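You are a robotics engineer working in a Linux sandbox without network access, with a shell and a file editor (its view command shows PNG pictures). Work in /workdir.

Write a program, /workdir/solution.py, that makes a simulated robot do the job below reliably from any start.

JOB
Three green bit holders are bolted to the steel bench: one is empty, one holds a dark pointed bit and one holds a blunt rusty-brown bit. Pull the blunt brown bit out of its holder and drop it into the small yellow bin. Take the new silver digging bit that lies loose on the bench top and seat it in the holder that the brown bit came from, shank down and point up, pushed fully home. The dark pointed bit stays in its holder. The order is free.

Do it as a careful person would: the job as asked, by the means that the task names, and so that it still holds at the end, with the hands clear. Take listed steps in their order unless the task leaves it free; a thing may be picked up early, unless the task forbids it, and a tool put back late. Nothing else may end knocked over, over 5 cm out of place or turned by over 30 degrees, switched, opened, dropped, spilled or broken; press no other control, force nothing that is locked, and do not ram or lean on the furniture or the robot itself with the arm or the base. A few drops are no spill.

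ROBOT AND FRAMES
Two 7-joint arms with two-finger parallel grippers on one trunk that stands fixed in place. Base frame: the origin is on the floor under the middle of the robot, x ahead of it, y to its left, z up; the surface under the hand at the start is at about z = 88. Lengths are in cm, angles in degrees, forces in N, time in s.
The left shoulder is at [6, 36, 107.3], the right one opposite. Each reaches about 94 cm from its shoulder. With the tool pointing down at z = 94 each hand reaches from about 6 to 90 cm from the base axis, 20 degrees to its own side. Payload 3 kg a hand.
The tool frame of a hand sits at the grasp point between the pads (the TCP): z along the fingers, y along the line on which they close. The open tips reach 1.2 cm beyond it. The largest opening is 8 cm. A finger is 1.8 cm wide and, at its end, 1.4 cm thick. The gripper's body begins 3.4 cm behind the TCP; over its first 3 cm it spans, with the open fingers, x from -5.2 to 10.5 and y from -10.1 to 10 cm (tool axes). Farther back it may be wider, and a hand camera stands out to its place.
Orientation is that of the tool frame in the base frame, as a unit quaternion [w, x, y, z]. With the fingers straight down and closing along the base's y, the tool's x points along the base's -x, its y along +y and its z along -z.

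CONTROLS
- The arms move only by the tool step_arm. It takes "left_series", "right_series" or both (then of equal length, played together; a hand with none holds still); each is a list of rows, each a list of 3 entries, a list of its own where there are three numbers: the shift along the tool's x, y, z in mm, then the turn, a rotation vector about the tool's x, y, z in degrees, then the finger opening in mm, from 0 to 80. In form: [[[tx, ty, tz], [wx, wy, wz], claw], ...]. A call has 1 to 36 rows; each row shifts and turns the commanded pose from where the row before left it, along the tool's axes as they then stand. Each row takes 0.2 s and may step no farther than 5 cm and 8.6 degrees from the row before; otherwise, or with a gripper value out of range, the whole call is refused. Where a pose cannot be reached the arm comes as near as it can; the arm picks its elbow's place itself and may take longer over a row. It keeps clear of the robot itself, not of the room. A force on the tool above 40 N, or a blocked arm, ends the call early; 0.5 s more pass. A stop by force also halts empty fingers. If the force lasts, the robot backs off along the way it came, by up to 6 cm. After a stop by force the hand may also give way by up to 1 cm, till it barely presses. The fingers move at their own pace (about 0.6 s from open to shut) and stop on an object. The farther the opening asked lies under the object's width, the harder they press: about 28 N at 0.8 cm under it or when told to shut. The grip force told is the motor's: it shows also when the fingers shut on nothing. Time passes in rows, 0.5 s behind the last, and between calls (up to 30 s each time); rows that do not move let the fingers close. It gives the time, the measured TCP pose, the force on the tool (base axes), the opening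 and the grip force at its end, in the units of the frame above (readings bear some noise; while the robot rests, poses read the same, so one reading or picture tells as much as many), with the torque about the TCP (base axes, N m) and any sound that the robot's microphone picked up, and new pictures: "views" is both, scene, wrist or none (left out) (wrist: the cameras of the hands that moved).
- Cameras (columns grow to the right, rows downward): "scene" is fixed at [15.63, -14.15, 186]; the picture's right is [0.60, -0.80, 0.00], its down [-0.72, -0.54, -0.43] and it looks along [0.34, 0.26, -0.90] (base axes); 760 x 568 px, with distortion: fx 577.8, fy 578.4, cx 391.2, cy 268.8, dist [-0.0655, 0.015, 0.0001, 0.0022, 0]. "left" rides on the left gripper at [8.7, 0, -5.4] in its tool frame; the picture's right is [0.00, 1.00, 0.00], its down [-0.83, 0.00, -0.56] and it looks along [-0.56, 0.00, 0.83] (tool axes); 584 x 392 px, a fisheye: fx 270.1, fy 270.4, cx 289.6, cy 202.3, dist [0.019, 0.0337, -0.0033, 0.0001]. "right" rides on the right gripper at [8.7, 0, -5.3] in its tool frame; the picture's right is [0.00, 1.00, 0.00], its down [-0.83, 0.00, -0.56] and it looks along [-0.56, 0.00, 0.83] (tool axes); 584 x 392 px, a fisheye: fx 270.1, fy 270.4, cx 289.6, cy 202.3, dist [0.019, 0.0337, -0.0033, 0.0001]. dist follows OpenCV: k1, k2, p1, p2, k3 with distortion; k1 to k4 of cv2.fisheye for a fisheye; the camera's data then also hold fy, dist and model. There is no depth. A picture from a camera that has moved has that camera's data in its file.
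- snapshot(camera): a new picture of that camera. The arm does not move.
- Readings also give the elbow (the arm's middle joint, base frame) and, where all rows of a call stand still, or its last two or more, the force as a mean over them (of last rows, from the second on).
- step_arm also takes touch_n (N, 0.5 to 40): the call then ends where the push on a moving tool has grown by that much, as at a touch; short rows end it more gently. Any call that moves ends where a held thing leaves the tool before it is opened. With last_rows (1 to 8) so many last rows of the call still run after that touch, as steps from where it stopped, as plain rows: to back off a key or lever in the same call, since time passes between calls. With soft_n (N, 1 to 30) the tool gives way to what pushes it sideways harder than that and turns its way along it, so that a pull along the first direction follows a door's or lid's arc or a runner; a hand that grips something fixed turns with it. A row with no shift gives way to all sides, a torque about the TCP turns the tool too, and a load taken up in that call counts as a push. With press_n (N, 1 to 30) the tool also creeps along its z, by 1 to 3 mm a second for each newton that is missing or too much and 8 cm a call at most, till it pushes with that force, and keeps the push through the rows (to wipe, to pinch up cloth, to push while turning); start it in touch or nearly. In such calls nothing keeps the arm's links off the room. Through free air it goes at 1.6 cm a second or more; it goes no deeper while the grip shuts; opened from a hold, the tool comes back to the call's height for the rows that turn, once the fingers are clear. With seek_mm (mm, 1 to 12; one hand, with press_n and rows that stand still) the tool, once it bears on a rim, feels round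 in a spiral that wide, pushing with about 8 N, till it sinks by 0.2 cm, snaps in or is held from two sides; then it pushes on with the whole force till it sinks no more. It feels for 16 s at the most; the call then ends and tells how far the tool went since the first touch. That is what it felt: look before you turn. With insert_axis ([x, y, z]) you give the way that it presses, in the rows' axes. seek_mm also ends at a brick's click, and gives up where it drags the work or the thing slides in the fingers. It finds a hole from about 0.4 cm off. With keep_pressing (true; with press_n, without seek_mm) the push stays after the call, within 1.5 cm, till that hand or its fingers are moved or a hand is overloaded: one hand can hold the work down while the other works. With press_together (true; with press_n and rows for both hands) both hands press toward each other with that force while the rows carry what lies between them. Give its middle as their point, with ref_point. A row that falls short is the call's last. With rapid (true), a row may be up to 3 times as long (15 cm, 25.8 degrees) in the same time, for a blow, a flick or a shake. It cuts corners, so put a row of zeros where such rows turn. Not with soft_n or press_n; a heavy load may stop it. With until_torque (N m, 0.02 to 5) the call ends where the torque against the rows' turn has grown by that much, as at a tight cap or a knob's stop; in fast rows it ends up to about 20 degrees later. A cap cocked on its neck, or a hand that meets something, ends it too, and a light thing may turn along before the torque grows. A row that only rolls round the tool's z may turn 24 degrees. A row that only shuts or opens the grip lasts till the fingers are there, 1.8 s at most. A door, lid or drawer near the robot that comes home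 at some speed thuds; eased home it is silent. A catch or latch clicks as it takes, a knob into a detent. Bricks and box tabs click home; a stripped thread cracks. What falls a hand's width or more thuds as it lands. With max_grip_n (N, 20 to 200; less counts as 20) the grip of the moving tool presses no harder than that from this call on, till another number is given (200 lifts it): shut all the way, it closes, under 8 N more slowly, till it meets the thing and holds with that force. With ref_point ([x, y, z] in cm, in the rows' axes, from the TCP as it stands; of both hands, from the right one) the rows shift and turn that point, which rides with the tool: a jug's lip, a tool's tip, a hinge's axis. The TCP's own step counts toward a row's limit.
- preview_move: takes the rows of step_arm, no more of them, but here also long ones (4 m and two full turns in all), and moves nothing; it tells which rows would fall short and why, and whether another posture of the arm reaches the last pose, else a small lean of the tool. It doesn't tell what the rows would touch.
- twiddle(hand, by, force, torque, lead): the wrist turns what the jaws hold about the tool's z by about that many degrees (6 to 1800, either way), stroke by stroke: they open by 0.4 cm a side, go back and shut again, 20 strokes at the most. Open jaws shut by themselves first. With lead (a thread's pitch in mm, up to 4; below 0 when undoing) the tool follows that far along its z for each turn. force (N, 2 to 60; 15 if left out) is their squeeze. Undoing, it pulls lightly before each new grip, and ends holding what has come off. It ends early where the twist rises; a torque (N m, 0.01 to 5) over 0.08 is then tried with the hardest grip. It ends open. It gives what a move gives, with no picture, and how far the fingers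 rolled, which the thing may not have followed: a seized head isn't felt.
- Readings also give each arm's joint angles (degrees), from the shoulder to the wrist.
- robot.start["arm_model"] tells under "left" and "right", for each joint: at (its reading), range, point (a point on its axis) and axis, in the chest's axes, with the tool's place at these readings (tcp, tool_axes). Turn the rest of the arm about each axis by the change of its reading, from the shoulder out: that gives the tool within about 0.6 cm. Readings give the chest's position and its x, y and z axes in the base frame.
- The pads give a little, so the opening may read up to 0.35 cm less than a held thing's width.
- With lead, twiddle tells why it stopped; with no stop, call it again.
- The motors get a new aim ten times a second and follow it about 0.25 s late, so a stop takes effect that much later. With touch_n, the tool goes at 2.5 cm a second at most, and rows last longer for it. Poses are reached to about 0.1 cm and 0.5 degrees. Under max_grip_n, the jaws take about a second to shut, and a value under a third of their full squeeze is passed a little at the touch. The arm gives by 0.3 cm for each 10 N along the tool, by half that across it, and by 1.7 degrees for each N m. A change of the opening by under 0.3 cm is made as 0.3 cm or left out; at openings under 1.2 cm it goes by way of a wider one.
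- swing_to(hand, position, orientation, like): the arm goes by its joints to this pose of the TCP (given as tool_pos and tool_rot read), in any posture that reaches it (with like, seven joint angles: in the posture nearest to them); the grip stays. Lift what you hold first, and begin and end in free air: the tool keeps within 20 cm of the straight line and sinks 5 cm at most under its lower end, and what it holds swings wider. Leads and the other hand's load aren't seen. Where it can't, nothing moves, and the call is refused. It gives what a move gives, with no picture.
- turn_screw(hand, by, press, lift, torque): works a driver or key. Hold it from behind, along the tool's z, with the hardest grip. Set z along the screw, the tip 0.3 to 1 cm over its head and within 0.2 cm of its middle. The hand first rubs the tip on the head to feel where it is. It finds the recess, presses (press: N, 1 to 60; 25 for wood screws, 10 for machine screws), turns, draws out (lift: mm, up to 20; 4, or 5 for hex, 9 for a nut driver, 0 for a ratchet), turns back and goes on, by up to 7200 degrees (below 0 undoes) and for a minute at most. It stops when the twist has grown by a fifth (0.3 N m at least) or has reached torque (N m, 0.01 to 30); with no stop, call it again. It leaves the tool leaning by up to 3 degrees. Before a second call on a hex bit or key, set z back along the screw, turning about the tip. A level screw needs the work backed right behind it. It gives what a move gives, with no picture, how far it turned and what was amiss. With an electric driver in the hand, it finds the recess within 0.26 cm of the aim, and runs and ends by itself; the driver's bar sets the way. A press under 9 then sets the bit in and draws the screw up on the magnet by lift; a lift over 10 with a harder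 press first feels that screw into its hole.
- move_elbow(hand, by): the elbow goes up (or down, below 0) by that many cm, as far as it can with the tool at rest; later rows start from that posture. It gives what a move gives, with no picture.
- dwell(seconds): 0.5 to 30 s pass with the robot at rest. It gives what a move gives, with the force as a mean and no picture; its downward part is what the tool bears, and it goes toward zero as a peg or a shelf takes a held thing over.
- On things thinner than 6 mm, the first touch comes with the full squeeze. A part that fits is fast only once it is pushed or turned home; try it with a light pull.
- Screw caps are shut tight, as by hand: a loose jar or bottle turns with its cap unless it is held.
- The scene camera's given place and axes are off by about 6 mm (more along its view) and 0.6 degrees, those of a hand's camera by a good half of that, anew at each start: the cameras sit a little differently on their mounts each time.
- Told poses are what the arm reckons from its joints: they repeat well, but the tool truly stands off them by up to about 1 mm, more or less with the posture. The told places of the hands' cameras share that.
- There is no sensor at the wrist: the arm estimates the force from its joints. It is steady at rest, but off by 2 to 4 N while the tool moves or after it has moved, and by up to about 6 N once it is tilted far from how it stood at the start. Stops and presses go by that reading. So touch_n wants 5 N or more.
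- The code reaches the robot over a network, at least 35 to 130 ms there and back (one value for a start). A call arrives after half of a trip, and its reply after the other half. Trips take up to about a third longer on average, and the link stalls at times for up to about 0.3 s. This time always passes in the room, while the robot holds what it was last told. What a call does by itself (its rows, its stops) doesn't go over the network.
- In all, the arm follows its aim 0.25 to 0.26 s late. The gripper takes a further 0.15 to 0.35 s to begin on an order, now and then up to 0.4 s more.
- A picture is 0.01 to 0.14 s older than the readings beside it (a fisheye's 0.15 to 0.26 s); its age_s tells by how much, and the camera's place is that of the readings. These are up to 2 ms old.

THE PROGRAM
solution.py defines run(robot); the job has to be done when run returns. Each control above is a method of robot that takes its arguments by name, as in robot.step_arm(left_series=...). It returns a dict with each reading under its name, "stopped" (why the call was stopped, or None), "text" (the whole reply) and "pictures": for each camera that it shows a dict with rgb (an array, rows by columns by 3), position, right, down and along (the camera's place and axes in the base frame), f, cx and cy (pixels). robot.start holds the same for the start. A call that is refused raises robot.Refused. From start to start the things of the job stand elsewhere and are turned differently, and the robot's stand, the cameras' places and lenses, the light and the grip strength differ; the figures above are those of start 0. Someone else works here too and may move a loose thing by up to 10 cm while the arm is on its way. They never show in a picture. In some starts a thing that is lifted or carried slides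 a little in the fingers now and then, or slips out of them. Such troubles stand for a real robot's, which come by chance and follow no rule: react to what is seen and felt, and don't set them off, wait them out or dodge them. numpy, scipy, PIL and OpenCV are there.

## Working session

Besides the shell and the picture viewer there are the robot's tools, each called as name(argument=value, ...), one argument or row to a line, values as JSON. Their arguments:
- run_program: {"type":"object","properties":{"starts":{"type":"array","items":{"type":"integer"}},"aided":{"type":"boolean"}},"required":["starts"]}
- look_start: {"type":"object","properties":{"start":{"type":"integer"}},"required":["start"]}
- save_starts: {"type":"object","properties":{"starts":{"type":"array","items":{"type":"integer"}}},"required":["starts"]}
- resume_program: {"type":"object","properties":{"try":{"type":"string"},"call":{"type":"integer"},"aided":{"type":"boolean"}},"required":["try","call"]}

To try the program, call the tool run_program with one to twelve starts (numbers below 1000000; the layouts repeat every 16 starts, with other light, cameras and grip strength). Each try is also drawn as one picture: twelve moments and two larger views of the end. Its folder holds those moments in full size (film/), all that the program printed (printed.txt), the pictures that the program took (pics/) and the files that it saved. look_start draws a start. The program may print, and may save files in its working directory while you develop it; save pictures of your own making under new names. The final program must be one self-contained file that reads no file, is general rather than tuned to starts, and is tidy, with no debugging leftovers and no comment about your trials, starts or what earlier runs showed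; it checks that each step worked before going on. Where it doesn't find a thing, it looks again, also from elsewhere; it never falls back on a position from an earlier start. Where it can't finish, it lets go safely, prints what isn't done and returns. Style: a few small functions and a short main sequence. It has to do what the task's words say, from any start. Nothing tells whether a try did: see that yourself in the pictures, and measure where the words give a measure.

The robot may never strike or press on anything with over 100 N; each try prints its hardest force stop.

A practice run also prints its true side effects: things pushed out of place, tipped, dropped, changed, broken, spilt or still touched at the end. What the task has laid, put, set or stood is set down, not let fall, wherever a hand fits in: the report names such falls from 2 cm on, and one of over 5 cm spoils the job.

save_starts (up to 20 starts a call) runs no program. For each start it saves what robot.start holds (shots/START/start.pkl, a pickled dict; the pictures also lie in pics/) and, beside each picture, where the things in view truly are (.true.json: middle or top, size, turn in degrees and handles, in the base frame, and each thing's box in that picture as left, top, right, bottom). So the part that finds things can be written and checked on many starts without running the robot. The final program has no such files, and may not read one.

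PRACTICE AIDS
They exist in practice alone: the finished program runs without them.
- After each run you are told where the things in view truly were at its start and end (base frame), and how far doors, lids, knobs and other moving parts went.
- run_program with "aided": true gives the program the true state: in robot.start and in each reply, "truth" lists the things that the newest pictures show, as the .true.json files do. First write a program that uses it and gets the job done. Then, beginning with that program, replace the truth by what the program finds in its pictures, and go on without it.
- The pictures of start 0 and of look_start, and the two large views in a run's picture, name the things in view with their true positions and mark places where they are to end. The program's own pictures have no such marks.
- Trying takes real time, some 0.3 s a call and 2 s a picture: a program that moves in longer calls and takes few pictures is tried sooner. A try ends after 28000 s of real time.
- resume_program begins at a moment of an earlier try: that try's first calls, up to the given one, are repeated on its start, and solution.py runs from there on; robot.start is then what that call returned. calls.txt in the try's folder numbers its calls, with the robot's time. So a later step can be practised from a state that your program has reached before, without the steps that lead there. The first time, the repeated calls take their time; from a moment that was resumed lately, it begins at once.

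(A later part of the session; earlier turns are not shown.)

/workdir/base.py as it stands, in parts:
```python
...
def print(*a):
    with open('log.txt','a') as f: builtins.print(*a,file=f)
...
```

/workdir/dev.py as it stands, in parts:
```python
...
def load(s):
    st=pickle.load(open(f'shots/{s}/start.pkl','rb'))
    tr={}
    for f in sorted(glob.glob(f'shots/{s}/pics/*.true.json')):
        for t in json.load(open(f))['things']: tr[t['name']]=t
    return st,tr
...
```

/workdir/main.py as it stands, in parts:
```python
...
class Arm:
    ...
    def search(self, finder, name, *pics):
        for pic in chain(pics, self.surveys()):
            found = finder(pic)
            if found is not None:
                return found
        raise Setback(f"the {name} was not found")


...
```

```bash
cd /workdir && cat hook.py && echo ------- && cat inject.py && echo ------ && cat ed.py && echo ----- && cat brief.sh brief2.sh after.sh && ls runs
```

```text
# ---- development wrapper
import pickle as _pk, time as _tm
_LOG=open('log.txt','w'); _TR={}; _PICS=[]; _ST={}
np.set_printoptions(precision=2,suppress=True,linewidth=250,legacy='1.25')
def _log(*a): print(round(_ST.get('clock',0),1),*a,file=_LOG,flush=True)
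def _true(kind):
    t=_TR.get({'n':'new digging bit','o':'blunt digging bit','b':'swarf bin'}[kind]); return t and (t['centre'],t['yaw'],t['tilt'])
class _Proxy:
    def __init__(s,r): s.r=r; s.start=r.start; s.Refused=r.Refused; s.note(r.start)
    def note(s,x):
        _ST.update(x)
        for t in x.get('truth') or []: _TR[t['name']]=t
        return x
    def dwell(s,**k): return s.note(s.r.dwell(**k))
    def preview_move(s,**k): return s.r.preview_move(**k)
    def snapshot(s,camera):
        x=s.note(s.r.snapshot(camera=camera)); p=dict(x['pictures'][camera],cam=camera,truth=dict(_TR),clock=_ST['clock'],pos=_ST['left_tool_pos'],rot=_ST['left_tool_rot']); _PICS.append(p); _log('  pic',len(_PICS)-1,camera); return x
    def step_arm(s,**k):
        x=s.note(s.r.step_arm(**k)); h='left' if 'left_series' in k else 'right'
        _log('  step',h[0],len(k[h+'_series']),{a:b for a,b in k.items() if 'series' not in a},x[h+'_tool_pos'],'F',x[h+'_wrist_force'],'w',x[h+'_width'],'q',[round(q) for q in x[h+'_joint angles']],(x['stopped'] or '')[:110]); return x
def _short(v):
    if isinstance(v,Bit): return f'Bit({v.centre} {v.axis} {v.score:.2f})'
    if isinstance(v,Site): return f'Site({v.mouth} {v.heading:.1f})'
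    if isinstance(v,dict): return 'pic'
    if isinstance(v,(tuple,list)): return '['+', '.join(_short(u) for u in v)+']'
    return str(v)
def _wrap(name,kinds):
    if name not in globals(): return
    f=globals()[name]
    def g(*a,**k):
        try: v=f(*a,**k)
        except Setback as e: _log(name,'SETBACK',e); raise
        ks=kinds if kinds!='k' else ('n' if any(x is NEW for x in a) else 'o')
        extra=[_true(c) for c in ks] if _TR else []
        if name=='look_in_hand' and _TR: extra=['true in tool',(np.array(_true('n')[0])-a[0].position)@a[0].rotation,_true('n')[1:]]
        _log(name,_short(v),*extra); return v
    globals()[name]=g
for _n,_k in dict(find_holder='',find_bin='b',calibrate='',measure_site='o',fit_standing='k',feels_caught='',lying_guesses='',newcomers='',fit_loose='k',pick_up='k',look_in_hand='n',lies_in_bin='ob',free_spot='',insert='n',press_home='n',pull_out='',set_down='').items(): _wrap(_n,_k)
_run=run
def run(robot):
    try: _run(_Proxy(robot))
    finally: _pk.dump(_PICS,open('mypics.pkl','wb'))
-------

# ---- development: let the bit go at a chosen moment
import os as _os, zlib as _zl
_step=_Proxy.step_arm
def _inj(s,**k):
    if not hasattr(s,'plan'):
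        g=np.random.default_rng(_zl.crc32(str(s.start['pictures']['scene']['position']).encode()))
        s.plan=(1,int(g.integers(9,24))) if g.random()<P_OLD else (2,int(g.integers(2,24))); s.n=0; s.grips=0; s.was=False
        _log('PLAN',s.plan)
    rows=k.get('left_series')
    if rows:
        held=rows[0][2]==0 and 2<_ST['left_width']<4
        if held and not s.was: s.grips+=1; s.n=0
        s.was=held
        if held and s.grips==s.plan[0] and s.n+len(rows)>=s.plan[1]:
            _step(s,**dict(k,left_series=rows[:max(1,s.plan[1]-s.n)])); s.plan=(0,0); _log('DROP',_ST['left_tool_pos'])
            _step(s,left_series=[[[0,0,0],[0,0,0],45]]*2)
            return _step(s,left_series=[[[0,0,0],[0,0,0],0]]*2)
        s.n+=len(rows)
    return _step(s,**k)
_Proxy.step_arm=_inj
P_OLD=0.4
------
class Ed:
    def __init__(s,f='main.py'): s.f=f; s.s=open(f).read()
    def rep(s,a,b,n=1):
        assert s.s.count(a)==n or (n==0 and a in s.s),(s.s.count(a),a)
        s.s=s.s.replace(a,b)
    def between(s,a,b,t):
        i=s.s.index(a); j=s.s.index(b,i+1) if b else len(s.s); s.s=s.s[:i]+t+s.s[j:]
    def save(s): open(s.f,'w').write(s.s)
-----
#!/bin/bash
# brief.sh PREFIX : condensed logs
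for d in runs/$1_*; do echo "== $d"; grep -v "^[0-9.]*   pic" $d/log.txt | grep -v "^[0-9.]*   step.*\] $" | grep -v "newcomers \[\]\|pull_out None" | cut -c1-${2:-170}; done
#!/bin/bash
for d in runs/$1_*; do echo "== $d  widths: $(grep -o ' w [0-9.]*' $d/log.txt | awk '$2<4.3 && $2>0.1 {printf "%.1f\n",$2}' | uniq | tr '\n' ' ') loose: $(grep fit_loose $d/log.txt | grep -o '\] 0\.[0-9]*)\|None' | tr '\n' ' ') hand: $(grep look_in_hand $d/log.txt | tail -1 | cut -d' ' -f3- | cut -c1-60) end: $(grep fit_standing $d/log.txt | tail -1 | cut -d' ' -f3- | cut -c1-60)"; grep "SETBACK" $d/log.txt | cut -c1-150; done
#!/bin/bash
# after.sh RUN N : log after the drop
echo "== $1"; sed -n '/DROP/,$p' runs/$1/log.txt | grep -v "^[0-9.]*   pic" | grep -v "^[0-9.]*   step.*\] $" | grep -v "lying_guesses\|newcomers\|find_bin" | sed 's/ q \[.*stopped in/ /; s/(left hand): the force.*//' | cut -c1-150 | head -${2:-12}
002_start0
003_start0
004_start0
005_start1
005_start14
005_start2
005_start3
006_start10
006_start11
006_start4
006_start5
006_start6
006_start7
006_start8
006_start9
007_start0
008_start12
008_start14
008_start15
008_start3
009_start14
009_start15
009_start17
009_start19
010_start100
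010_start101
010_start102
010_start103
010_start104
010_start105
010_start106
010_start107
010_start108
010_start109
010_start110
010_start111
011_start108
011_start4
012_start20
012_start21
012_start22
012_start23
012_start24
012_start25
012_start26
012_start27
013_start21
013_start24
013_start26
013_start27
014_start24
015_start13002
015_start180009
015_start2001
015_start24003
015_start291010
015_start35004
015_start402011
015_start46005
015_start513012
015_start57006
015_start68007
015_start79008
```

```bash
cd /workdir && sed -n 314,486p main.py
```

```text
def shading(pic, kind, centres, axes):
    """Points on and round a bit, their expected contrast and weights, for poses near the first."""
    frames, eye = facing(pic, centres, axes)
    points, normals = surface(kind.profile, eye)
    around = level_grid(0, (0, 0), 6, 0.35).reshape(-1, 3) @ [unit(np.cross(Z, eye)), Z, eye]
    gap = cdist(unit(around - eye), unit(points - eye)).min(1) * np.linalg.norm(eye)
    near = (gap > 0.2) & (gap < 2)
    lit = frames @ unit(LIGHT + 0.5 * unit(pic["position"] - centres[0])) @ normals.T
    shadow = np.tile(np.interp(gap[near], (0, 1.6), (-0.45, 0)), (len(lit), 1))
    expected = np.c_[np.tanh(5 * (lit - 0.73)) if kind is NEW else np.ones_like(lit), shadow]
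    weights = np.r_[normals @ unit(eye), np.ones(near.sum())]
    return (centres[:, None] + np.vstack([points, around[near]]) @ frames,
            expected - np.average(expected, 1, weights)[:, None], weights)


def contrast(pic, kind):
    """From -1 to 1: how much brighter than the bench silver is, or where brown is."""
    colour, bench = colour_mask(pic, kind.colour), colour_mask(pic, "grey")
    if kind is OLD:
        return 1.3 * colour - 0.3
    light = np.log(np.float32(pic["rgb"]).mean(2) + 10)
    width = 2.3 * pic["f"] / (pic["position"][2] - BENCH_Z)
    ground = blur(light * bench, width) / (blur(bench, width) + 1e-6)
    return colour * np.tanh((light - ground) / 0.3)


def edge_match(pic, field, profile, centres, axes):
    """How well a bit's outline lies on the picture's edges, for poses near the first."""
    frames, eye = facing(pic, centres, axes)
    points, directions = outline(profile, eye)
    pixels = project(pic, centres[:, None] + points @ frames)
    onward = project(pic, centres[:, None] + (points + 0.01 * directions) @ frames) - pixels
    return (sample(field, pixels) * doubled(onward)).sum(2).mean(1)


def shade_match(pic, image, kind, centres, axes):
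    points, expected, weights = shading(pic, kind, centres, axes)
    seen = sample(image, project(pic, points))
    return seen * expected @ weights / np.sqrt(
        (expected ** 2 @ weights) * ((seen ** 2 + 0.02) @ weights))


def fit_bit(pics, kind, guesses, shift, lean, on_bench=False):
    """The pose near one of the guesses that fits the pictures best; shift and lean say how near."""
    def rate(centres, axes, spread):
        scores = 0
        for pic, field, image in zip(pics, fields, images):
            pixels = np.min(shift) * pic["f"] / np.linalg.norm(pic["position"] - centres[0])
            field = blur(field, max(0.8, 0.25 * spread * pixels))
            scores += edge_match(pic, field, kind.profile, centres, axes)
            scores += on_bench and shade_match(pic, image, kind, centres, axes)
        return scores / len(pics)

    def refine(centre, axis):
        best = np.zeros((1, 6))
        for spread in (1, 0.5, 0.35, 0.25, 0.17, 0.12, 0.08, 0.05, 0.03):
            x = np.vstack([best, rng.choice(best, 400) + spread * rng.normal(size=(400, 6))])
            centres, axes = centre + x[:, :3] * shift, unit(axis + x[:, 3:] * np.radians(lean))
            scores = rate(centres, axes, spread)
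            order = np.argsort(0.004 * (x * x).sum(1) - scores)
            best = x[order[:20]]
        return Bit(centres[order[0]], axes[order[0]], scores[order[0]])

    rng, fields = np.random.default_rng(0), [edge_field(pic["rgb"]) for pic in pics]
    images = [on_bench and contrast(pic, kind) for pic in pics]
    return max((refine(*guess[:2]) for guess in guesses), key=SCORE)


def fit_standing(pics, kind, site):
    """The bit that stands or leans in the holder, or None."""
    guesses = [(site.mouth + up * Z, Z) for up in (0.6, 1.4, 2.2, 3)]
    bit = fit_bit(pics, kind._replace(profile=kind.profile[2:]), guesses, 0.6, 4)
    core = bit.centre + np.arange(0, kind.profile[-1, 0] - 1, 0.3)[:, None, None] * bit.axis
    share = np.mean([coloured(pic, kind.colour, core + 0.5 * np.array([X, Y, -X, -Y]))
                     for pic in pics])
    return bit if bit.score > 0.25 and share > 0.7 else None


def heights(kind, axis):
    """Of a bit's lowest and highest point, counted from its collar's middle."""
    along, across = (kind.profile * [axis[2], np.hypot(*axis[:2])]).T
    return min(along - across), max(along + across)


def resting_bits(pic, kind, middle, half):
    """The poses in a square of the bench that look like a bit at rest."""
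    grid = level_grid(BENCH_Z + LYING_HEIGHT, middle, half)
    image, poses, scores = sample(contrast(pic, kind), project(pic, grid)), [], []
    for slope, heading in product(kind.rests, range(0, 360, 12)):
        axis = turn(Z, heading) @ turn(Y, -slope) @ X
        centre = at_height(middle, BENCH_Z - heights(kind, axis)[0])
        (points,), (expected,), weights = shading(pic, kind, centre[None], axis[None])
        rays = points - pic["position"]
        cells = (points + rays * (grid[0, 0, 2] - points[:, 2:]) / rays[:, 2:] - centre).T
        pattern, window = (np.histogram2d(cells[1], cells[0], np.arange(-7.1, 7.2, 0.2),
                                          weights=w)[0] for w in (weights * expected, weights))
        scores.append(cv2.filter2D(image, -1, pattern) / np.sqrt(
            expected ** 2 @ weights * cv2.filter2D(image ** 2 + 0.02, -1, window)))
        poses.append((centre[2], axis))
    top, best = np.max(scores, 0), np.argmax(scores, 0)
    peaks = (top == ndimage.maximum_filter(top, 25)) & (top > 0.5)
    return [Bit(at_height(place, poses[i][0]), poses[i][1], score)
            for place, i, score in zip(grid[peaks], best[peaks], top[peaks])]


def free_spot(pic, site):
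    """The barest place of the bench top within easy reach."""
    grid = level_grid(BENCH_Z)
    bare = coloured(pic, "grey", grid) & coloured(site.overview, "grey", grid)
    room = ndimage.distance_transform_edt(ndimage.median_filter(bare, 5) & within_reach(grid, site))
    return grid[np.unravel_index(room.argmax(), room.shape)]


# ---------------------------------------------------------------- the arm

class Arm:
    def __init__(self, robot, side):
        self.robot, self.side, self.reading = robot, side, robot.start
        self.claw, self.holding, self.mount = 60, False, np.zeros(6)

    @property
    def position(self):
        return np.array(self.reading[self.side + "_tool_pos"])

    @property
    def rotation(self):
        return Rotation.from_quat(np.roll(self.reading[self.side + "_tool_rot"], -1)).as_matrix()

    def in_tool_frame(self, bit):
        return Bit((bit.centre - self.position) @ self.rotation, bit.axis @ self.rotation, bit.score)

    def play(self, rows, **options):
        """Run rows of (shift, turn); True if they were stopped early."""
        series = [[list(shift), list(spin), self.claw] for shift, spin in np.array(rows).tolist()]
        for first in range(0, len(series), 36):
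            options[self.side + "_series"] = series[first:first + 36]
            try:
                self.reading = self.robot.step_arm(**options)
            except self.robot.Refused as refusal:
                raise Setback(f"a move was refused ({refusal})") from refusal
            if self.holding and self.reading[self.side + "_width"] < 1.2:
                self.claw, self.holding = 55, False
                raise Setback("the bit is not in the fingers")
            if self.reading["stopped"]:
                return True
        return False

    def move(self, position, rotation=None, speed=16, **options):
        """Go straight to a pose; with touch_n, True if it ended at a touch."""
        start, way = self.rotation, position - self.position
        spin = Rotation.from_matrix(np.eye(3) if rotation is None else start.T @ rotation)
        spin = spin.as_rotvec(degrees=True)
        count = int(max(np.linalg.norm(way) / (0.2 * speed), np.linalg.norm(spin) / 8)) + 1
        stopped = self.play([(10 * way @ start @ turn(spin, i / count) / count, spin / count)
                             for i in range(count)], **options)
        if not options and (stopped or np.linalg.norm(position - self.position) > 2):
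            raise Setback(self.reading["stopped"] or "a place is out of reach")
        return stopped

    def travel(self, position, rotation, **options):
        """Go up, across and down to a pose, turning within the wrist's range."""
        top = min(max(position[2], self.position[2]), SURVEY_Z)
        for point in way_up(self.position, top):
            self.move(point)
        way = way_up(position, top)[::-1] + [position]
        heading = azimuth(self.rotation[:, 1]) + 90
        by = twist(way[0], azimuth(rotation[:, 1]) + 90) - twist(self.position, heading)
        if abs(by) > 120:
            self.move((self.position + way[0]) / 2, tool(heading + by / 2), **options)
        for point in way:
            if self.move(point, rotation, **options):
```

```bash
cd /workdir && cat t13.py && cat dev.py
```

```text
import dev,pickle,sys,time
from main import *
np.set_printoptions(precision=2,suppress=True,linewidth=200)
C=pickle.load(open('cases.pkl','rb')); C=[c for i,c in enumerate(C) if c['az'] and (i%5==0 or '291010' in c['name'])]+[c for c in C if not c['az'] and c['centre'][1]>-33]
def ang(a,b): return np.degrees(np.arccos(np.clip(a@b,-1,1)))
def two(pics,kind,b): return np.mean([shade_match(p,contrast(p,kind),kind,b.centre[None],b.axis[None])[0] for p in pics])
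for c in C[int(sys.argv[1])::2]:
    t=c['centre']; site=Site(c['mouth'],0,None); s=c['name'][9:]; t0=time.time()
    hi=[p for p in c['pics'] if p['cam']=='left' and p['position'][2]>128]; hi=min(hi,key=lambda p:apart(p['position'],t))
    G=[fit_bit([hi],NEW,[g],[.3,.3,.1],[5,5,1],True) for g in resting_bits(hi,NEW,hi['position'],25) if within_reach(g.centre,site)]
    T=max([g for g in G if apart(g.centre,t)<3],key=SCORE,default=Bit(t,Z,0)); F=max([g for g in G if apart(g.centre,t)>=3],key=SCORE,default=Bit(t,Z,0))
    s+=f' {T.score:.2f}({two([hi],NEW,T):.2f}) {T.centre-t} {ang(T.axis,c["axis"]):.0f} f {F.score:.2f}({two([hi],NEW,F):.2f}) {(F.centre-c["mouth"])[:2].round().astype(int)}'
    cl=[p for p in c['pics'] if p['cam']=='left' and apart(p['pos'],t)<1 and p['pos'][2]<102][:2]
    if cl:
        t0=time.time(); B=fit_bit(cl,NEW,[(T.centre,unit(T.axis+k*Z)) for k in (0,-.3,.3)],[.3,.3,.5],5,True); t0=time.time()-t0
        R=fit_bit(cl,NEW,[(T.centre,unit(-T.axis+k*Z)) for k in (0,-.3,.3)],[.3,.3,.5],5,True)
        W=[fit_bit(cl,NEW,[g],[.3,.3,.5],5,True).score for g in (F,(T.centre+[5,0,0],T.axis))]
        s+=f' | {B.score:.2f}({two(cl,NEW,B):.2f}) {B.centre-t} {ang(B.axis,c["axis"]):.0f} rev {R.score:.2f} wrong {np.array(W)} {t0:.0f}s'
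    print(s)
if sys.argv[1]=='0':
  for D in('runs/012_start23','runs/012_start24'):
    P=dev.pics(D); i=[k for k,p in enumerate(P) if p['cam']=='scene'][1]; m,h=calibrate(P[1:6],find_holder(P[0])); Q=[remounted(p,m) for p in P[i+1:i+6]]; hi=Q[0]
    print(D,[(g.centre,round(float(g.score),2)) for g in sorted(resting_bits(P[i],OLD,np.array([55,5,0]),45),key=SCORE)[::-1][:3]])
    G=sorted([fit_bit([hi],OLD,[g],[.3,.3,.1],[5,5,1],True) for g in resting_bits(hi,OLD,hi['position'],25)],key=SCORE)[::-1]
    print([(g.centre,round(float(g.score),2)) for g in G[:3]],fit_bit(Q[3:],OLD,G[:1],[.3,.3,.5],5,True))
import pickle, json, glob, numpy as np, cv2
def load(s):
    st=pickle.load(open(f'shots/{s}/start.pkl','rb'))
    tr={}
    for f in sorted(glob.glob(f'shots/{s}/pics/*.true.json')):
        for t in json.load(open(f))['things']: tr[t['name']]=t
    return st,tr
def save(name,rgb): cv2.imwrite(name,rgb[...,::-1] if rgb.ndim==3 else rgb)
def grid(ims,n):
    ims=list(ims)
    while len(ims)%n: ims.append(np.zeros_like(ims[0]))
    return np.vstack([np.hstack(ims[i:i+n]) for i in range(0,len(ims),n)])
def project(pic,P):
    d=np.asarray(P,float)-pic['position']
    x,y,z=d@pic['right'],d@pic['down'],d@pic['along']
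    k=pic['dist']
    if pic['model']=='fisheye':
        r=np.hypot(x,y)+1e-9; t=np.arctan2(r,z); t2=t*t
        s=t*(1+t2*(k[0]+t2*(k[1]+t2*(k[2]+t2*k[3]))))/r; u,v=x*s,y*s
    else:
        x,y=x/z,y/z; r2=x*x+y*y; s=1+r2*(k[0]+r2*(k[1]+r2*k[4]))
        u=x*s+2*k[2]*x*y+k[3]*(r2+2*x*x); v=y*s+k[2]*(r2+2*y*y)+2*k[3]*x*y
    return np.stack([pic['f']*u+pic['cx'],pic['fy']*v+pic['cy']],-1)
def plane(pic,c,a,b,ha,hb,res):
    u=np.arange(-ha*res,ha*res+1)/res; v=np.arange(-hb*res,hb*res+1)/res
    P=np.asarray(c,float)+u[None,:,None]*np.asarray(a)+v[:,None,None]*np.asarray(b)
    uv=project(pic,P).astype(np.float32)
    return cv2.remap(pic['rgb'],uv[...,0],uv[...,1],cv2.INTER_CUBIC)
def ticks(im,res):
    im=im.copy()
    for i in range(0,im.shape[0],res):
        for j in range(0,im.shape[1],res): cv2.circle(im,(j,i),1,(255,0,0),-1)
    cv2.circle(im,(im.shape[1]//2,im.shape[0]//2),3,(255,255,0),-1)
    return im
def pics(D):
    return pickle.load(open(D+'/mypics.pkl','rb'))
RUNS=sorted(glob.glob('runs/00[56]_*'))
def draw(pic,profile,bit,size=300,half=None):
    import main as M
    c,a=bit[0],bit[1]; side=M.unit(np.cross(a,pic['position']-c)); F=np.array([a,np.cross(side,a),side])
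    uv=project(pic,c+M.outline(profile,F@(pic['position']-c))[0]@F)
    m=(uv.max(0)+uv.min(0))/2; half=half or np.ptp(uv,axis=0).max()*.65; k=size/2/half
    im=cv2.warpAffine(pic['rgb'],np.array([[k,0,size/2-k*m[0]],[0,k,size/2-k*m[1]]]),(size,size),flags=cv2.INTER_CUBIC)
    im=(255*(im/255)**.7).astype(np.uint8)
    for q in (uv-m)*k+size/2: cv2.circle(im,tuple(int(round(x)) for x in q),1,(255,0,255),-1)
    return im
```

```bash
cd /workdir && grep -n -B3 "out of reach" runs/015_start291010/log.txt | cut -c1-200 | head -30; cat runs/015_start291010/printed.txt; grep -n "def look_down" -A4 main_v4.py; grep -n "def find_loose" -A25 main_v4.py
```

```text
Trying again: the silver bit needs another grip.
Trying again: the silver bit was not found.
Trying again: a place is out of reach.
Trying again: a place is out of reach.
Trying again: a place is out of reach.
Stopped: a place is out of reach. Not done: standing the silver bit in the holder, pushing the silver bit home.
481:    def look_down(self, place):
482-        """A picture from straight above, with the hand over everything on the bench."""
483-        return self.look_at(at_height(place, BENCH_Z), outward(place), 34, 44)
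484-
485-    def surveys(self):
531:def find_loose(arm, kind, site):
532-    """Look for a loose bit all over the bench; confirm it from high up, then from close by."""
533-    level, tried = BENCH_Z + LYING_HEIGHT, [site.mouth]
534-    for pic in arm.surveys():
535-        fresh = [] if pic["model"] == "fisheye" else newcomers(pic, site.overview, kind)
536-        lying = [guess for guess in lying_guesses(pic, kind, level_grid(level))
537-                 if kind is NEW or likeness(site.overview, OLD, guess) < 0.3]  # not other rust
538-        for place, _, _ in sorted(lying + fresh, key=SCORE, reverse=True):
539-            if not within_reach(place, site) or min(apart(place, old) for old in tried) < 3:
540-                continue
541-            tried.append(place)
542-            from_above = arm.look_down(place)
543-            seen = (lying_guesses(from_above, kind, level_grid(level, place, 8))
544-                    or [guess for guess in fresh if apart(place, guess.centre) < 3])
545-            bit = seen and look_at_loose(arm, kind, max(seen, key=SCORE), from_above)
546-            if bit:
547-                return bit
548-    raise Setback(f"the {kind.name} was not found")
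549-
550-
551-def grip_point(kind, bit):
552-    """On the bit's axis, with the palm clear of the bit and the tips clear of the bench."""
553-    point = bit.centre + kind.grip_at * bit.axis
554-    return at_height(point, max(point[2], BENCH_Z + max(heights(kind, bit)[1] - 3.2, LYING_HEIGHT)))
555-
556-
```

```bash
cd /workdir && grep -n "step" runs/015_start291010/log.txt | awk '{print}' | python3 -c "
import sys,re,math
for l in sys.stdin:
    m=re.search(r'\} \[([-\d., ]+)\]',l); p=[float(x) for x in m.group(1).split(',')]
    d=math.hypot(p[0]-6,p[1]-36)
    if d>66 and p[2]>110: print(round(d,1),l[:170].rstrip())
"
```

```text
74.6 2:4.5   step r 9 {} [32.01, -33.92, 136.04] F [-0.7, -0.7, 1.8] w 6.0 q [14, -44, -5, 114, -3, 110, 10]
68.6 120:245.9   step l 8 {} [64.51, 0.18, 122.79] F [-1.1, -0.4, -3.0] w 5.5 q [144, -12, -108, 102, -19, 41, -168]
```

```bash
cd /workdir && grep -v "pic \|newcomers\|lying_g" runs/015_start291010/log.txt | sed -n '42,140p' | cut -c1-190
```

```text
90.9   step l 6 {'touch_n': 12} [54.35, -3.82, 104.88] F [-0.9, 1.1, 0.9] w 4.5 q [59, 16, -22, 102, 7, 64, -55] 
98.0   step l 5 {'touch_n': 12} [41.35, -3.79, 104.88] F [3.0, -2.0, -2.1] w 4.5 q [65, -1, -16, 123, 0, 58, -42] 
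99.2 fit_loose Bit([53.84 -8.75 89.25] [-0.02 -0.93 -0.36] 0.13)
110.7   step l 5 {'touch_n': 12} [53.78, -8.77, 105.0] F [-2.6, 1.5, -1.6] w 4.5 q [62, 21, -22, 95, 8, 66, -53] 
113.1   step l 2 {'touch_n': 12} [53.86, -8.73, 100.62] F [0.2, -1.0, 0.9] w 4.5 q [61, 23, -21, 98, 9, 60, -54] 
114.6   step l 2 {} [53.86, -8.73, 100.64] F [0.1, -0.7, 0.8] w 5.5 q [61, 23, -21, 98, 9, 60, -54] 
119.3   step l 3 {'touch_n': 9} [53.85, -8.74, 93.58] F [-0.5, -1.4, 1.5] w 5.5 q [62, 28, -21, 102, 12, 52, -56] 
123.6   step l 2 {'touch_n': 9} [54.0, -8.58, 89.61] F [-0.2, -0.6, 0.9] w 5.5 q [60, 32, -19, 103, 13, 48, -57] 
125.6   step l 2 {} [54.0, -8.57, 89.59] F [-1.8, -0.9, 0.4] w 3.5 q [60, 32, -19, 102, 14, 48, -57] 
127.2   step l 5 {} [53.94, -8.54, 94.1] F [-2.4, 0.0, -3.0] w 3.5 q [60, 28, -20, 101, 11, 53, -56] 
127.2 pick_up Bit([-0.02  0.01  0.54] [-0.69  0.1   0.72] 0.30)
127.2 insert SETBACK the silver bit needs another grip
128.3 free_spot [68.4  5.2 88. ]
130.1   step l 4 {} [53.91, -8.61, 105.0] F [-1.2, 0.7, -3.9] w 3.5 q [62, 21, -22, 95, 8, 66, -54] 
132.2   step l 7 {} [68.45, 5.21, 105.06] F [-2.9, 0.3, -2.5] w 3.5 q [44, 29, -23, 83, 12, 70, -96] 
133.4   step l 3 {} [68.36, 5.23, 98.03] F [-2.2, 0.6, -1.3] w 3.5 q [43, 32, -21, 88, 12, 62, -97] 
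138.4   step l 22 {'touch_n': 6} [68.39, 5.26, 89.58] F [-1.1, 1.1, 2.6] w 3.5 q [43, 39, -20, 91, 15, 53, -99] 
139.9   step l 2 {} [68.36, 5.24, 89.42] F [-2.5, -1.1, 0.2] w 5.5 q [43, 39, -20, 91, 15, 53, -99] 
139.9 set_down None
141.5   step l 5 {} [68.33, 5.22, 105.0] F [-0.8, -0.4, -1.5] w 5.5 q [44, 29, -23, 83, 11, 70, -97] 
144.7   step l 12 {} [33.76, 11.92, 103.47] F [0.0, -0.6, -1.7] w 5.5 q [56, -31, -15, 154, -9, 57, -132] 
149.0   step l 12 {} [32.91, 12.89, 103.35] F [-1.0, -0.5, -0.3] w 5.5 q [38, -32, 2, 156, 2, 56, -50] 
150.1 fit_standing None
150.1 fit_loose None
157.0   step l 7 {} [32.99, 12.85, 123.02] F [-0.2, -0.5, -1.7] w 5.5 q [38, -36, 2, 130, 1, 87, -50] 
160.1   step l 12 {} [32.06, 33.93, 136.06] F [1.2, -1.5, -1.0] w 5.5 q [8, -44, -2, 114, -1, 110, 6] 
165.4   step l 12 {} [48.32, 20.06, 129.35] F [-1.8, 1.3, -0.6] w 5.5 q [32, -18, -9, 105, -3, 93, -69] 
169.2   step l 15 {} [64.47, 6.39, 122.74] F [-3.2, 2.9, -2.7] w 5.5 q [41, -1, -14, 109, -1, 38, -179] 
174.3   step l 15 {'touch_n': 12} [65.06, 11.27, 122.71] F [-1.1, 0.4, -1.6] w 5.5 q [40, 17, -22, 74, 7, 90, -71] 
182.2   step l 6 {'touch_n': 12} [68.36, 9.99, 104.96] F [-1.1, 1.1, 1.3] w 5.5 q [38, 25, -19, 89, 8, 67, -72] 
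189.3   step l 5 {'touch_n': 12} [55.34, 9.94, 105.03] F [1.5, 1.0, -0.8] w 5.5 q [44, 3, -16, 118, 1, 59, -63] 
190.4 fit_loose None
198.1   step l 6 {} [55.35, 9.98, 122.71] F [-0.6, -1.7, -2.3] w 5.5 q [43, -1, -15, 96, 0, 84, -62] 
202.2   step l 17 {} [49.84, -6.06, 122.76] F [-0.4, 0.0, -2.0] w 5.5 q [63, -10, -18, 118, -6, 37, -176] 
206.2   step l 10 {'touch_n': 12} [51.23, -4.78, 122.75] F [-1.6, -0.8, 0.9] w 5.5 q [56, 10, -16, 83, 3, 88, -118] 
208.8   step l 9 {'touch_n': 12} [52.77, -3.54, 122.68] F [-1.4, -1.1, 0.5] w 5.5 q [62, 11, -24, 83, 4, 87, -53] 
216.1   step l 6 {'touch_n': 12} [52.74, -3.63, 105.91] F [-0.7, 1.4, 1.0] w 5.5 q [60, 12, -21, 105, 5, 63, -54] 
223.3   step l 5 {'touch_n': 12} [39.71, -3.68, 105.88] F [-0.3, 0.7, -0.5] w 5.5 q [65, -4, -15, 125, -1, 59, -40] 
224.4 fit_loose None
232.1   step l 6 {} [39.7, -3.69, 122.71] F [0.0, 2.0, -0.2] w 5.5 q [70, -8, -19, 104, -2, 83, -39] 
234.6   step l 9 {} [39.05, 6.67, 122.8] F [-1.2, -0.5, -1.0] w 5.5 q [74, -24, -26, 118, -11, 84, -109] 
237.0   step l 8 {} [38.36, 17.17, 122.72] F [-2.8, 0.6, -2.4] w 5.5 q [72, -62, -28, 149, -42, 61, -148] 
241.1   step l 7 {} [41.99, -1.98, 122.78] F [-1.6, 2.0, -3.1] w 5.5 q [96, -34, -42, 131, -36, 45, -155] 
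245.9   step l 8 {} [64.51, 0.18, 122.79] F [-1.1, -0.4, -3.0] w 5.5 q [144, -12, -108, 102, -19, 41, -168] 
250.3   step l 8 {} [63.81, 22.82, 122.65] F [-0.8, 1.1, -0.9] w 5.5 q [136, 20, -129, 120, 26, 40, -198] 
255.1   step l 10 {} [33.79, 11.95, 122.56] F [0.1, 2.4, -0.7] w 5.5 q [147, 59, -137, 126, 37, 102, -178] 
257.1   step l 6 {} [33.67, 11.98, 103.45] F [0.6, -0.6, 0.9] w 5.5 q [151, 64, -120, 149, 52, 82, -182] 
261.4   step l 12 {} [32.92, 12.87, 103.36] F [-0.5, -1.2, -1.2] w 5.5 q [144, 81, -118, 150, 61, 96, -100] 
262.5 fit_standing None
262.5 fit_loose None
270.2   step l 7 {} [33.02, 12.81, 123.06] F [-1.4, 0.9, -3.0] w 5.5 q [136, 69, -138, 125, 43, 111, -98] 
273.3   step l 12 {} [32.06, 33.96, 135.98] F [-1.4, 0.3, -1.5] w 5.5 q [102, 63, -153, 110, 30, 126, -47] 
278.6   step l 12 {} [48.27, 20.19, 129.42] F [-3.3, 1.3, -0.3] w 5.5 q [118, 42, -127, 102, 33, 104, -101] 
282.3   step l 15 {} [64.44, 6.71, 122.89] F [-1.1, 0.7, -3.5] w 5.5 q [120, 13, -99, 109, 22, 40, -194] 
287.3   step l 15 {'touch_n': 12} [65.1, 11.27, 122.79] F [-1.5, 0.1, -2.1] w 5.5 q [74, 39, -82, 71, 39, 99, -88] 
295.2   step l 6 {'touch_n': 12} [68.32, 9.96, 105.02] F [-1.2, 0.3, 1.6] w 5.5 q [74, 48, -74, 86, 47, 80, -92] 
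302.3   step l 5 {'touch_n': 12} [55.34, 9.94, 104.99] F [1.5, 0.3, 0.3] w 5.5 q [107, 42, -93, 115, 44, 73, -92] 
303.4 fit_loose None
311.1   step l 6 {} [55.31, 9.87, 122.71] F [0.5, 2.1, 0.2] w 5.5 q [106, 36, -103, 94, 35, 94, -87] 
315.4   step l 18 {} [49.61, -6.12, 122.7] F [1.4, 0.5, -3.0] w 5.5 q [156, 22, -119, 118, 31, 42, -201] 
319.4   step l 10 {'touch_n': 12} [51.11, -4.92, 122.61] F [-0.2, 1.0, -0.1] w 5.5 q [103, 29, -81, 82, 28, 93, -134] 
321.8   step l 9 {'touch_n': 12} [52.62, -3.62, 122.71] F [-0.1, -1.1, 0.2] w 5.5 q [101, 39, -91, 80, 40, 98, -73] 
329.2   step l 6 {'touch_n': 12} [52.55, -3.72, 105.87] F [-0.1, 0.4, 1.3] w 5.5 q [107, 47, -86, 102, 48, 78, -79] 
336.3   step l 5 {'touch_n': 12} [39.54, -3.66, 105.98] F [0.5, -1.1, -0.5] w 5.5 q [137, 48, -102, 122, 49, 77, -75] 
337.4 fit_loose None
344.2   step l 6 {} [39.57, -3.78, 122.72] F [-2.0, 1.0, 1.9] w 5.5 q [135, 42, -113, 102, 39, 96, -70] 
346.6   step l 9 {} [38.96, 6.61, 122.72] F [0.3, -0.6, -0.2] w 5.5 q [146, 45, -128, 116, 34, 95, -149] 
348.9   step l 8 {} [38.4, 16.39, 122.88] F [-1.4, -0.9, -2.6] w 5.5 q [164, 64, -148, 147, 44, 65, -209] 
351.9   step l 6 {} [39.18, 12.06, 122.97] F [-0.6, 2.0, -2.1] w 5.5 q [164, 60, -144, 143, 46, 63, -208] 
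353.8   step l 6 {} [33.75, 12.0, 122.95] F [0.3, 0.4, -0.7] w 5.5 q [147, 59, -137, 125, 37, 102, -178] 
355.8   step l 7 {} [33.82, 11.99, 103.43] F [-2.4, 1.2, -0.2] w 5.5 q [151, 64, -120, 149, 52, 82, -182] 
360.1   step l 12 {} [32.96, 12.81, 103.37] F [-0.2, 0.2, 0.6] w 5.5 q [143, 81, -118, 149, 61, 96, -100] 
361.3 fit_standing None
361.3 fit_loose None
368.1   step l 7 {} [32.95, 12.86, 123.06] F [-1.4, -0.1, -3.1] w 5.5 q [135, 70, -137, 125, 43, 112, -98] 
371.3   step l 12 {} [32.05, 34.0, 135.86] F [-0.4, -2.1, -1.6] w 5.5 q [101, 63, -153, 110, 30, 126, -47] 
376.5   step l 12 {} [48.27, 20.43, 129.28] F [-1.8, -0.8, -1.6] w 5.5 q [117, 42, -127, 102, 33, 104, -102] 
380.1   step l 15 {} [64.52, 6.7, 122.81] F [-1.4, 1.3, -2.3] w 5.5 q [120, 14, -98, 109, 22, 40, -194] 
385.1   step l 15 {'touch_n': 12} [65.1, 11.31, 122.79] F [-0.4, 0.3, -1.3] w 5.5 q [74, 39, -81, 71, 39, 99, -88] 
393.0   step l 6 {'touch_n': 12} [68.33, 10.0, 104.92] F [-0.6, -0.8, -0.7] w 5.5 q [74, 49, -74, 86, 47, 80, -93] 
400.2   step l 5 {'touch_n': 12} [55.44, 9.88, 104.98] F [-1.5, 0.3, -0.4] w 5.5 q [107, 43, -93, 115, 45, 74, -93] 
401.3 fit_loose None
408.1   step l 6 {} [55.42, 9.87, 122.75] F [-0.3, 0.5, -1.2] w 5.5 q [106, 36, -103, 94, 36, 94, -87] 
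412.2   step l 17 {} [49.79, -6.09, 122.62] F [-0.6, 2.5, -2.1] w 5.5 q [156, 21, -119, 117, 31, 42, -200] 
416.3   step l 10 {'touch_n': 12} [51.22, -4.85, 122.61] F [-1.1, 0.7, 0.3] w 5.5 q [103, 29, -81, 82, 29, 93, -134] 
418.8   step l 9 {'touch_n': 12} [52.69, -3.55, 122.72] F [-1.4, 0.3, -2.2] w 5.5 q [101, 40, -92, 81, 41, 98, -73] 
426.1   step l 6 {'touch_n': 12} [52.77, -3.57, 105.87] F [-1.3, 0.9, 1.4] w 5.5 q [107, 47, -86, 102, 48, 79, -80] 
433.2   step l 5 {'touch_n': 12} [39.76, -3.54, 105.84] F [0.1, 1.9, -0.9] w 5.5 q [136, 48, -102, 122, 48, 77, -75] 
434.4 fit_loose None
441.7   step l 6 {} [39.71, -3.64, 122.7] F [-0.5, 0.3, 0.6] w 5.5 q [135, 43, -113, 101, 39, 96, -70] 
444.1   step l 9 {} [39.11, 6.73, 122.68] F [-0.8, 0.3, -2.5] w 5.5 q [146, 45, -128, 116, 34, 95, -149] 
446.4   step l 8 {} [38.38, 16.34, 122.78] F [-1.4, -0.2, -2.1] w 5.5 q [164, 64, -148, 147, 44, 65, -209] 
449.6   step l 6 {} [39.2, 12.04, 122.9] F [-0.5, 0.5, -2.3] w 5.5 q [164, 60, -144, 143, 46, 63, -208] 
451.6   step l 6 {} [33.72, 11.99, 122.94] F [-1.0, 0.6, -2.1] w 5.5 q [147, 59, -137, 125, 37, 103, -178] 
453.6   step l 7 {} [33.72, 11.91, 103.39] F [0.2, 0.0, 0.4] w 5.5 q [151, 64, -120, 149, 53, 82, -182] 
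457.9   step l 12 {} [33.02, 12.81, 103.36] F [0.1, -0.7, -0.2] w 5.5 q [143, 82, -118, 149, 61, 96, -100] 
459.1 fit_standing None
459.1 fit_loose None
466.7   step l 7 {} [33.03, 12.84, 123.01] F [-0.3, -1.2, -3.2] w 5.5 q [135, 70, -137, 125, 43, 111, -98] 
```

```bash
cd /workdir && python3 -c "
import pickle
st=pickle.load(open('shots/0/start.pkl','rb'))
m=st['arm_model']['left']
print(m)
"; for d in runs/015_start2001 runs/015_start35004 runs/015_start46005; do echo $d; grep "step l" $d/log.txt | sed 's/F \[[^]]*\]//' | cut -c1-120 | awk 'NR>14 && NR<32'; done
```

```text
{'at': [7.52, -16.33, 7.34, 109.62, 2.07, 86.62, 14.47], 'range': [[-164.0, 164.0], [-99.0, 99.0], [-164.0, 164.0], [6.0, 174.0], [-164.0, 164.0], [-33.0, 179.0], [-209.0, 119.0]], 'point': [[6.0, 36.0, 0.0], [6.0, 36.0, 0.0], [-2.81, 37.16, 30.33], [4.84, 35.09, 32.63], [42.36, 25.12, 38.57], [42.36, 25.12, 38.57], [50.87, 22.92, 27.86]], 'axis': [[0.0, 0.0, -1.0], [0.1309, 0.9914, 0.0], [0.2787, -0.0368, -0.9597], [0.2514, 0.9672, 0.0359], [-0.9667, 0.2491, 0.0597], [0.2495, 0.9684, -0.0002], [0.0007, 0.0, 1.0]], 'slides': [False, False, False, False, False, False, False], 'tcp': [50.87, 22.92, 17.86], 'tool_axes': [[-1.0, -0.0005, 0.0007], [-0.0005, 1.0, 0.0], [-0.0007, 0.0, -1.0]]}
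runs/015_start2001
37.0   step l 2 {} [32.89, 2.04, 94.3]  w 3.2 q [48, -8, 4, 149, 1, 39, -129] 
39.5   step l 10 {} [32.87, 2.09, 98.82]  w 3.2 q [48, -13, 4, 146, 1, 46, -129] 
40.5   step l 2 {} [32.87, 2.15, 105.0]  w 3.2 q [48, -19, 4, 142, 2, 57, -129] 
44.2   step l 15 {} [78.52, 2.97, 106.06]  w 3.2 q [28, 36, -5, 75, 4, 49, -182] 
49.9   step l 4 {'touch_n': 10} [78.56, 3.55, 96.15]  w 3.2 q [28, 41, -5, 81, 5, 37, -183] 
51.2   step l 2 {} [78.56, 3.54, 96.16]  w 4.5 q [28, 41, -5, 81, 5, 37, -183] 
52.3   step l 3 {} [78.57, 3.51, 104.91]  w 4.5 q [27, 36, -4, 76, 4, 47, -182] 
53.2   step l 1 {} [78.54, 3.45, 106.09]  w 4.5 q [27, 36, -4, 74, 3, 50, -181] 
56.6   step l 8 {} [64.38, 9.81, 123.02]  w 4.5 q [30, 2, -6, 99, 0, 59, -180] 
59.5   step l 12 {} [48.22, 21.85, 129.53]  w 4.5 q [22, -18, -3, 105, -1, 93, -92] 
62.9   step l 14 {} [32.02, 34.03, 136.03]  w 4.5 q [-3, -44, 4, 114, 3, 110, 0] 
67.9   step l 12 {} [41.68, 8.84, 129.35]  w 4.5 q [24, -18, 11, 105, 3, 93, -58] 
72.0   step l 18 {} [51.1, -16.43, 122.84]  w 4.5 q [35, 5, 15, 101, -2, 39, -178] 
75.7   step l 10 {'touch_n': 12} [50.74, -13.26, 122.84]  w 4.5 q [40, 23, 10, 64, -4, 93, -112] 
78.2   step l 9 {'touch_n': 12} [50.6, -9.98, 122.85]  w 4.5 q [43, 17, 4, 73, -1, 90, -44] 
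86.2   step l 6 {'touch_n': 12} [53.93, -13.68, 104.98]  w 4.5 q [45, 27, 2, 85, -1, 69, -43] 
93.0   step l 5 {'touch_n': 12} [40.97, -13.66, 105.0]  w 4.5 q [49, 11, 6, 107, -1, 62, -34] 
runs/015_start35004
40.3   step l 2 {} [38.06, 6.95, 94.31]  w 3.19 q [40, -8, 2, 149, 0, 39, -138] 
42.7   step l 9 {} [38.08, 6.9, 98.76]  w 3.19 q [40, -13, 2, 146, 1, 46, -138] 
43.7   step l 2 {} [38.07, 6.94, 104.99]  w 3.19 q [40, -18, 2, 142, 1, 57, -138] 
47.1   step l 14 {} [80.88, 6.55, 106.14]  w 3.19 q [23, 37, -2, 74, 2, 46, -181] 
52.8   step l 4 {'touch_n': 10} [80.24, 6.53, 96.32]  w 3.19 q [24, 41, -2, 82, 3, 35, -181] 
54.2   step l 2 {} [80.29, 6.52, 96.41]  w 4.51 q [24, 41, -2, 82, 3, 35, -181] 
55.4   step l 3 {} [80.26, 6.55, 104.9]  w 4.51 q [23, 36, -2, 77, 2, 44, -180] 
56.2   step l 1 {} [80.27, 6.43, 106.02]  w 4.51 q [23, 36, -2, 75, 1, 47, -181] 
59.9   step l 8 {} [65.48, 12.35, 123.01]  w 4.51 q [22, 1, 0, 101, 0, 56, -180] 
62.9   step l 12 {} [48.9, 23.18, 129.57]  w 4.51 q [18, -18, -1, 105, 0, 93, -92] 
66.3   step l 14 {} [31.97, 34.03, 136.0]  w 4.51 q [-8, -44, 6, 114, 4, 110, -2] 
71.3   step l 12 {} [44.66, 11.42, 129.42]  w 4.51 q [18, -16, 12, 103, 4, 93, -63] 
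75.3   step l 17 {} [57.36, -11.11, 122.76]  w 4.51 q [28, 6, 16, 100, -3, 40, -178] 
79.2   step l 10 {'touch_n': 12} [56.1, -8.1, 122.78]  w 4.51 q [34, 24, 11, 63, -5, 94, -114] 
81.7   step l 9 {'touch_n': 12} [55.09, -5.23, 122.59]  w 4.51 q [36, 16, 5, 74, -1, 89, -50] 
89.7   step l 6 {'touch_n': 12} [59.35, -8.89, 104.99]  w 4.51 q [36, 28, 5, 82, -2, 70, -49] 
96.7   step l 5 {'touch_n': 12} [46.37, -8.92, 104.98]  w 4.51 q [39, 11, 9, 108, -2, 62, -41] 
runs/015_start46005
38.9   step l 2 {} [33.03, 12.0, 94.3]  w 3.2 q [51, -20, -10, 161, -5, 39, -135] 
41.5   step l 10 {} [33.0, 12.03, 98.73]  w 3.2 q [50, -26, -9, 158, -5, 48, -135] 
42.4   step l 2 {} [32.99, 12.08, 105.04]  w 3.2 q [50, -33, -9, 153, -5, 59, -135] 
46.0   step l 15 {} [80.11, 5.18, 106.01]  w 3.2 q [33, 38, -15, 74, 12, 48, -186] 
51.8   step l 4 {'touch_n': 10} [78.97, 5.55, 96.33]  w 3.2 q [34, 40, -14, 84, 14, 35, -188] 
53.0   step l 2 {} [78.98, 5.54, 96.36]  w 4.51 q [34, 40, -14, 84, 14, 35, -188] 
54.2   step l 3 {} [78.92, 5.58, 104.94]  w 4.51 q [35, 35, -16, 79, 12, 45, -186] 
55.0   step l 1 {} [79.03, 5.56, 106.02]  w 4.51 q [34, 37, -16, 74, 12, 51, -186] 
58.5   step l 8 {} [65.19, 11.28, 122.98]  w 4.51 q [38, 3, -16, 98, 1, 60, -181] 
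61.5   step l 12 {} [48.6, 22.67, 129.57]  w 4.51 q [35, -19, -14, 105, -4, 93, -89] 
64.9   step l 14 {} [32.02, 34.14, 136.06]  w 4.51 q [6, -44, -1, 114, -1, 110, 5] 
69.9   step l 12 {} [42.27, 13.89, 129.31]  w 4.51 q [33, -22, -1, 108, -1, 94, -60] 
73.9   step l 17 {} [52.49, -6.13, 122.84]  w 4.51 q [51, -6, -9, 115, -2, 37, -179] 
77.8   step l 10 {'touch_n': 12} [53.38, -5.01, 122.81]  w 4.51 q [48, 14, -8, 78, 2, 89, -117] 
80.2   step l 9 {'touch_n': 12} [54.47, -3.9, 122.73]  w 4.51 q [53, 14, -16, 78, 4, 89, -53] 
87.9   step l 6 {'touch_n': 12} [54.49, -3.83, 105.0]  w 4.51 q [52, 15, -14, 103, 4, 63, -54] 
94.9   step l 5 {'touch_n': 12} [41.47, -3.9, 105.02]  w 4.51 q [57, -1, -8, 123, 0, 58, -42] 
```

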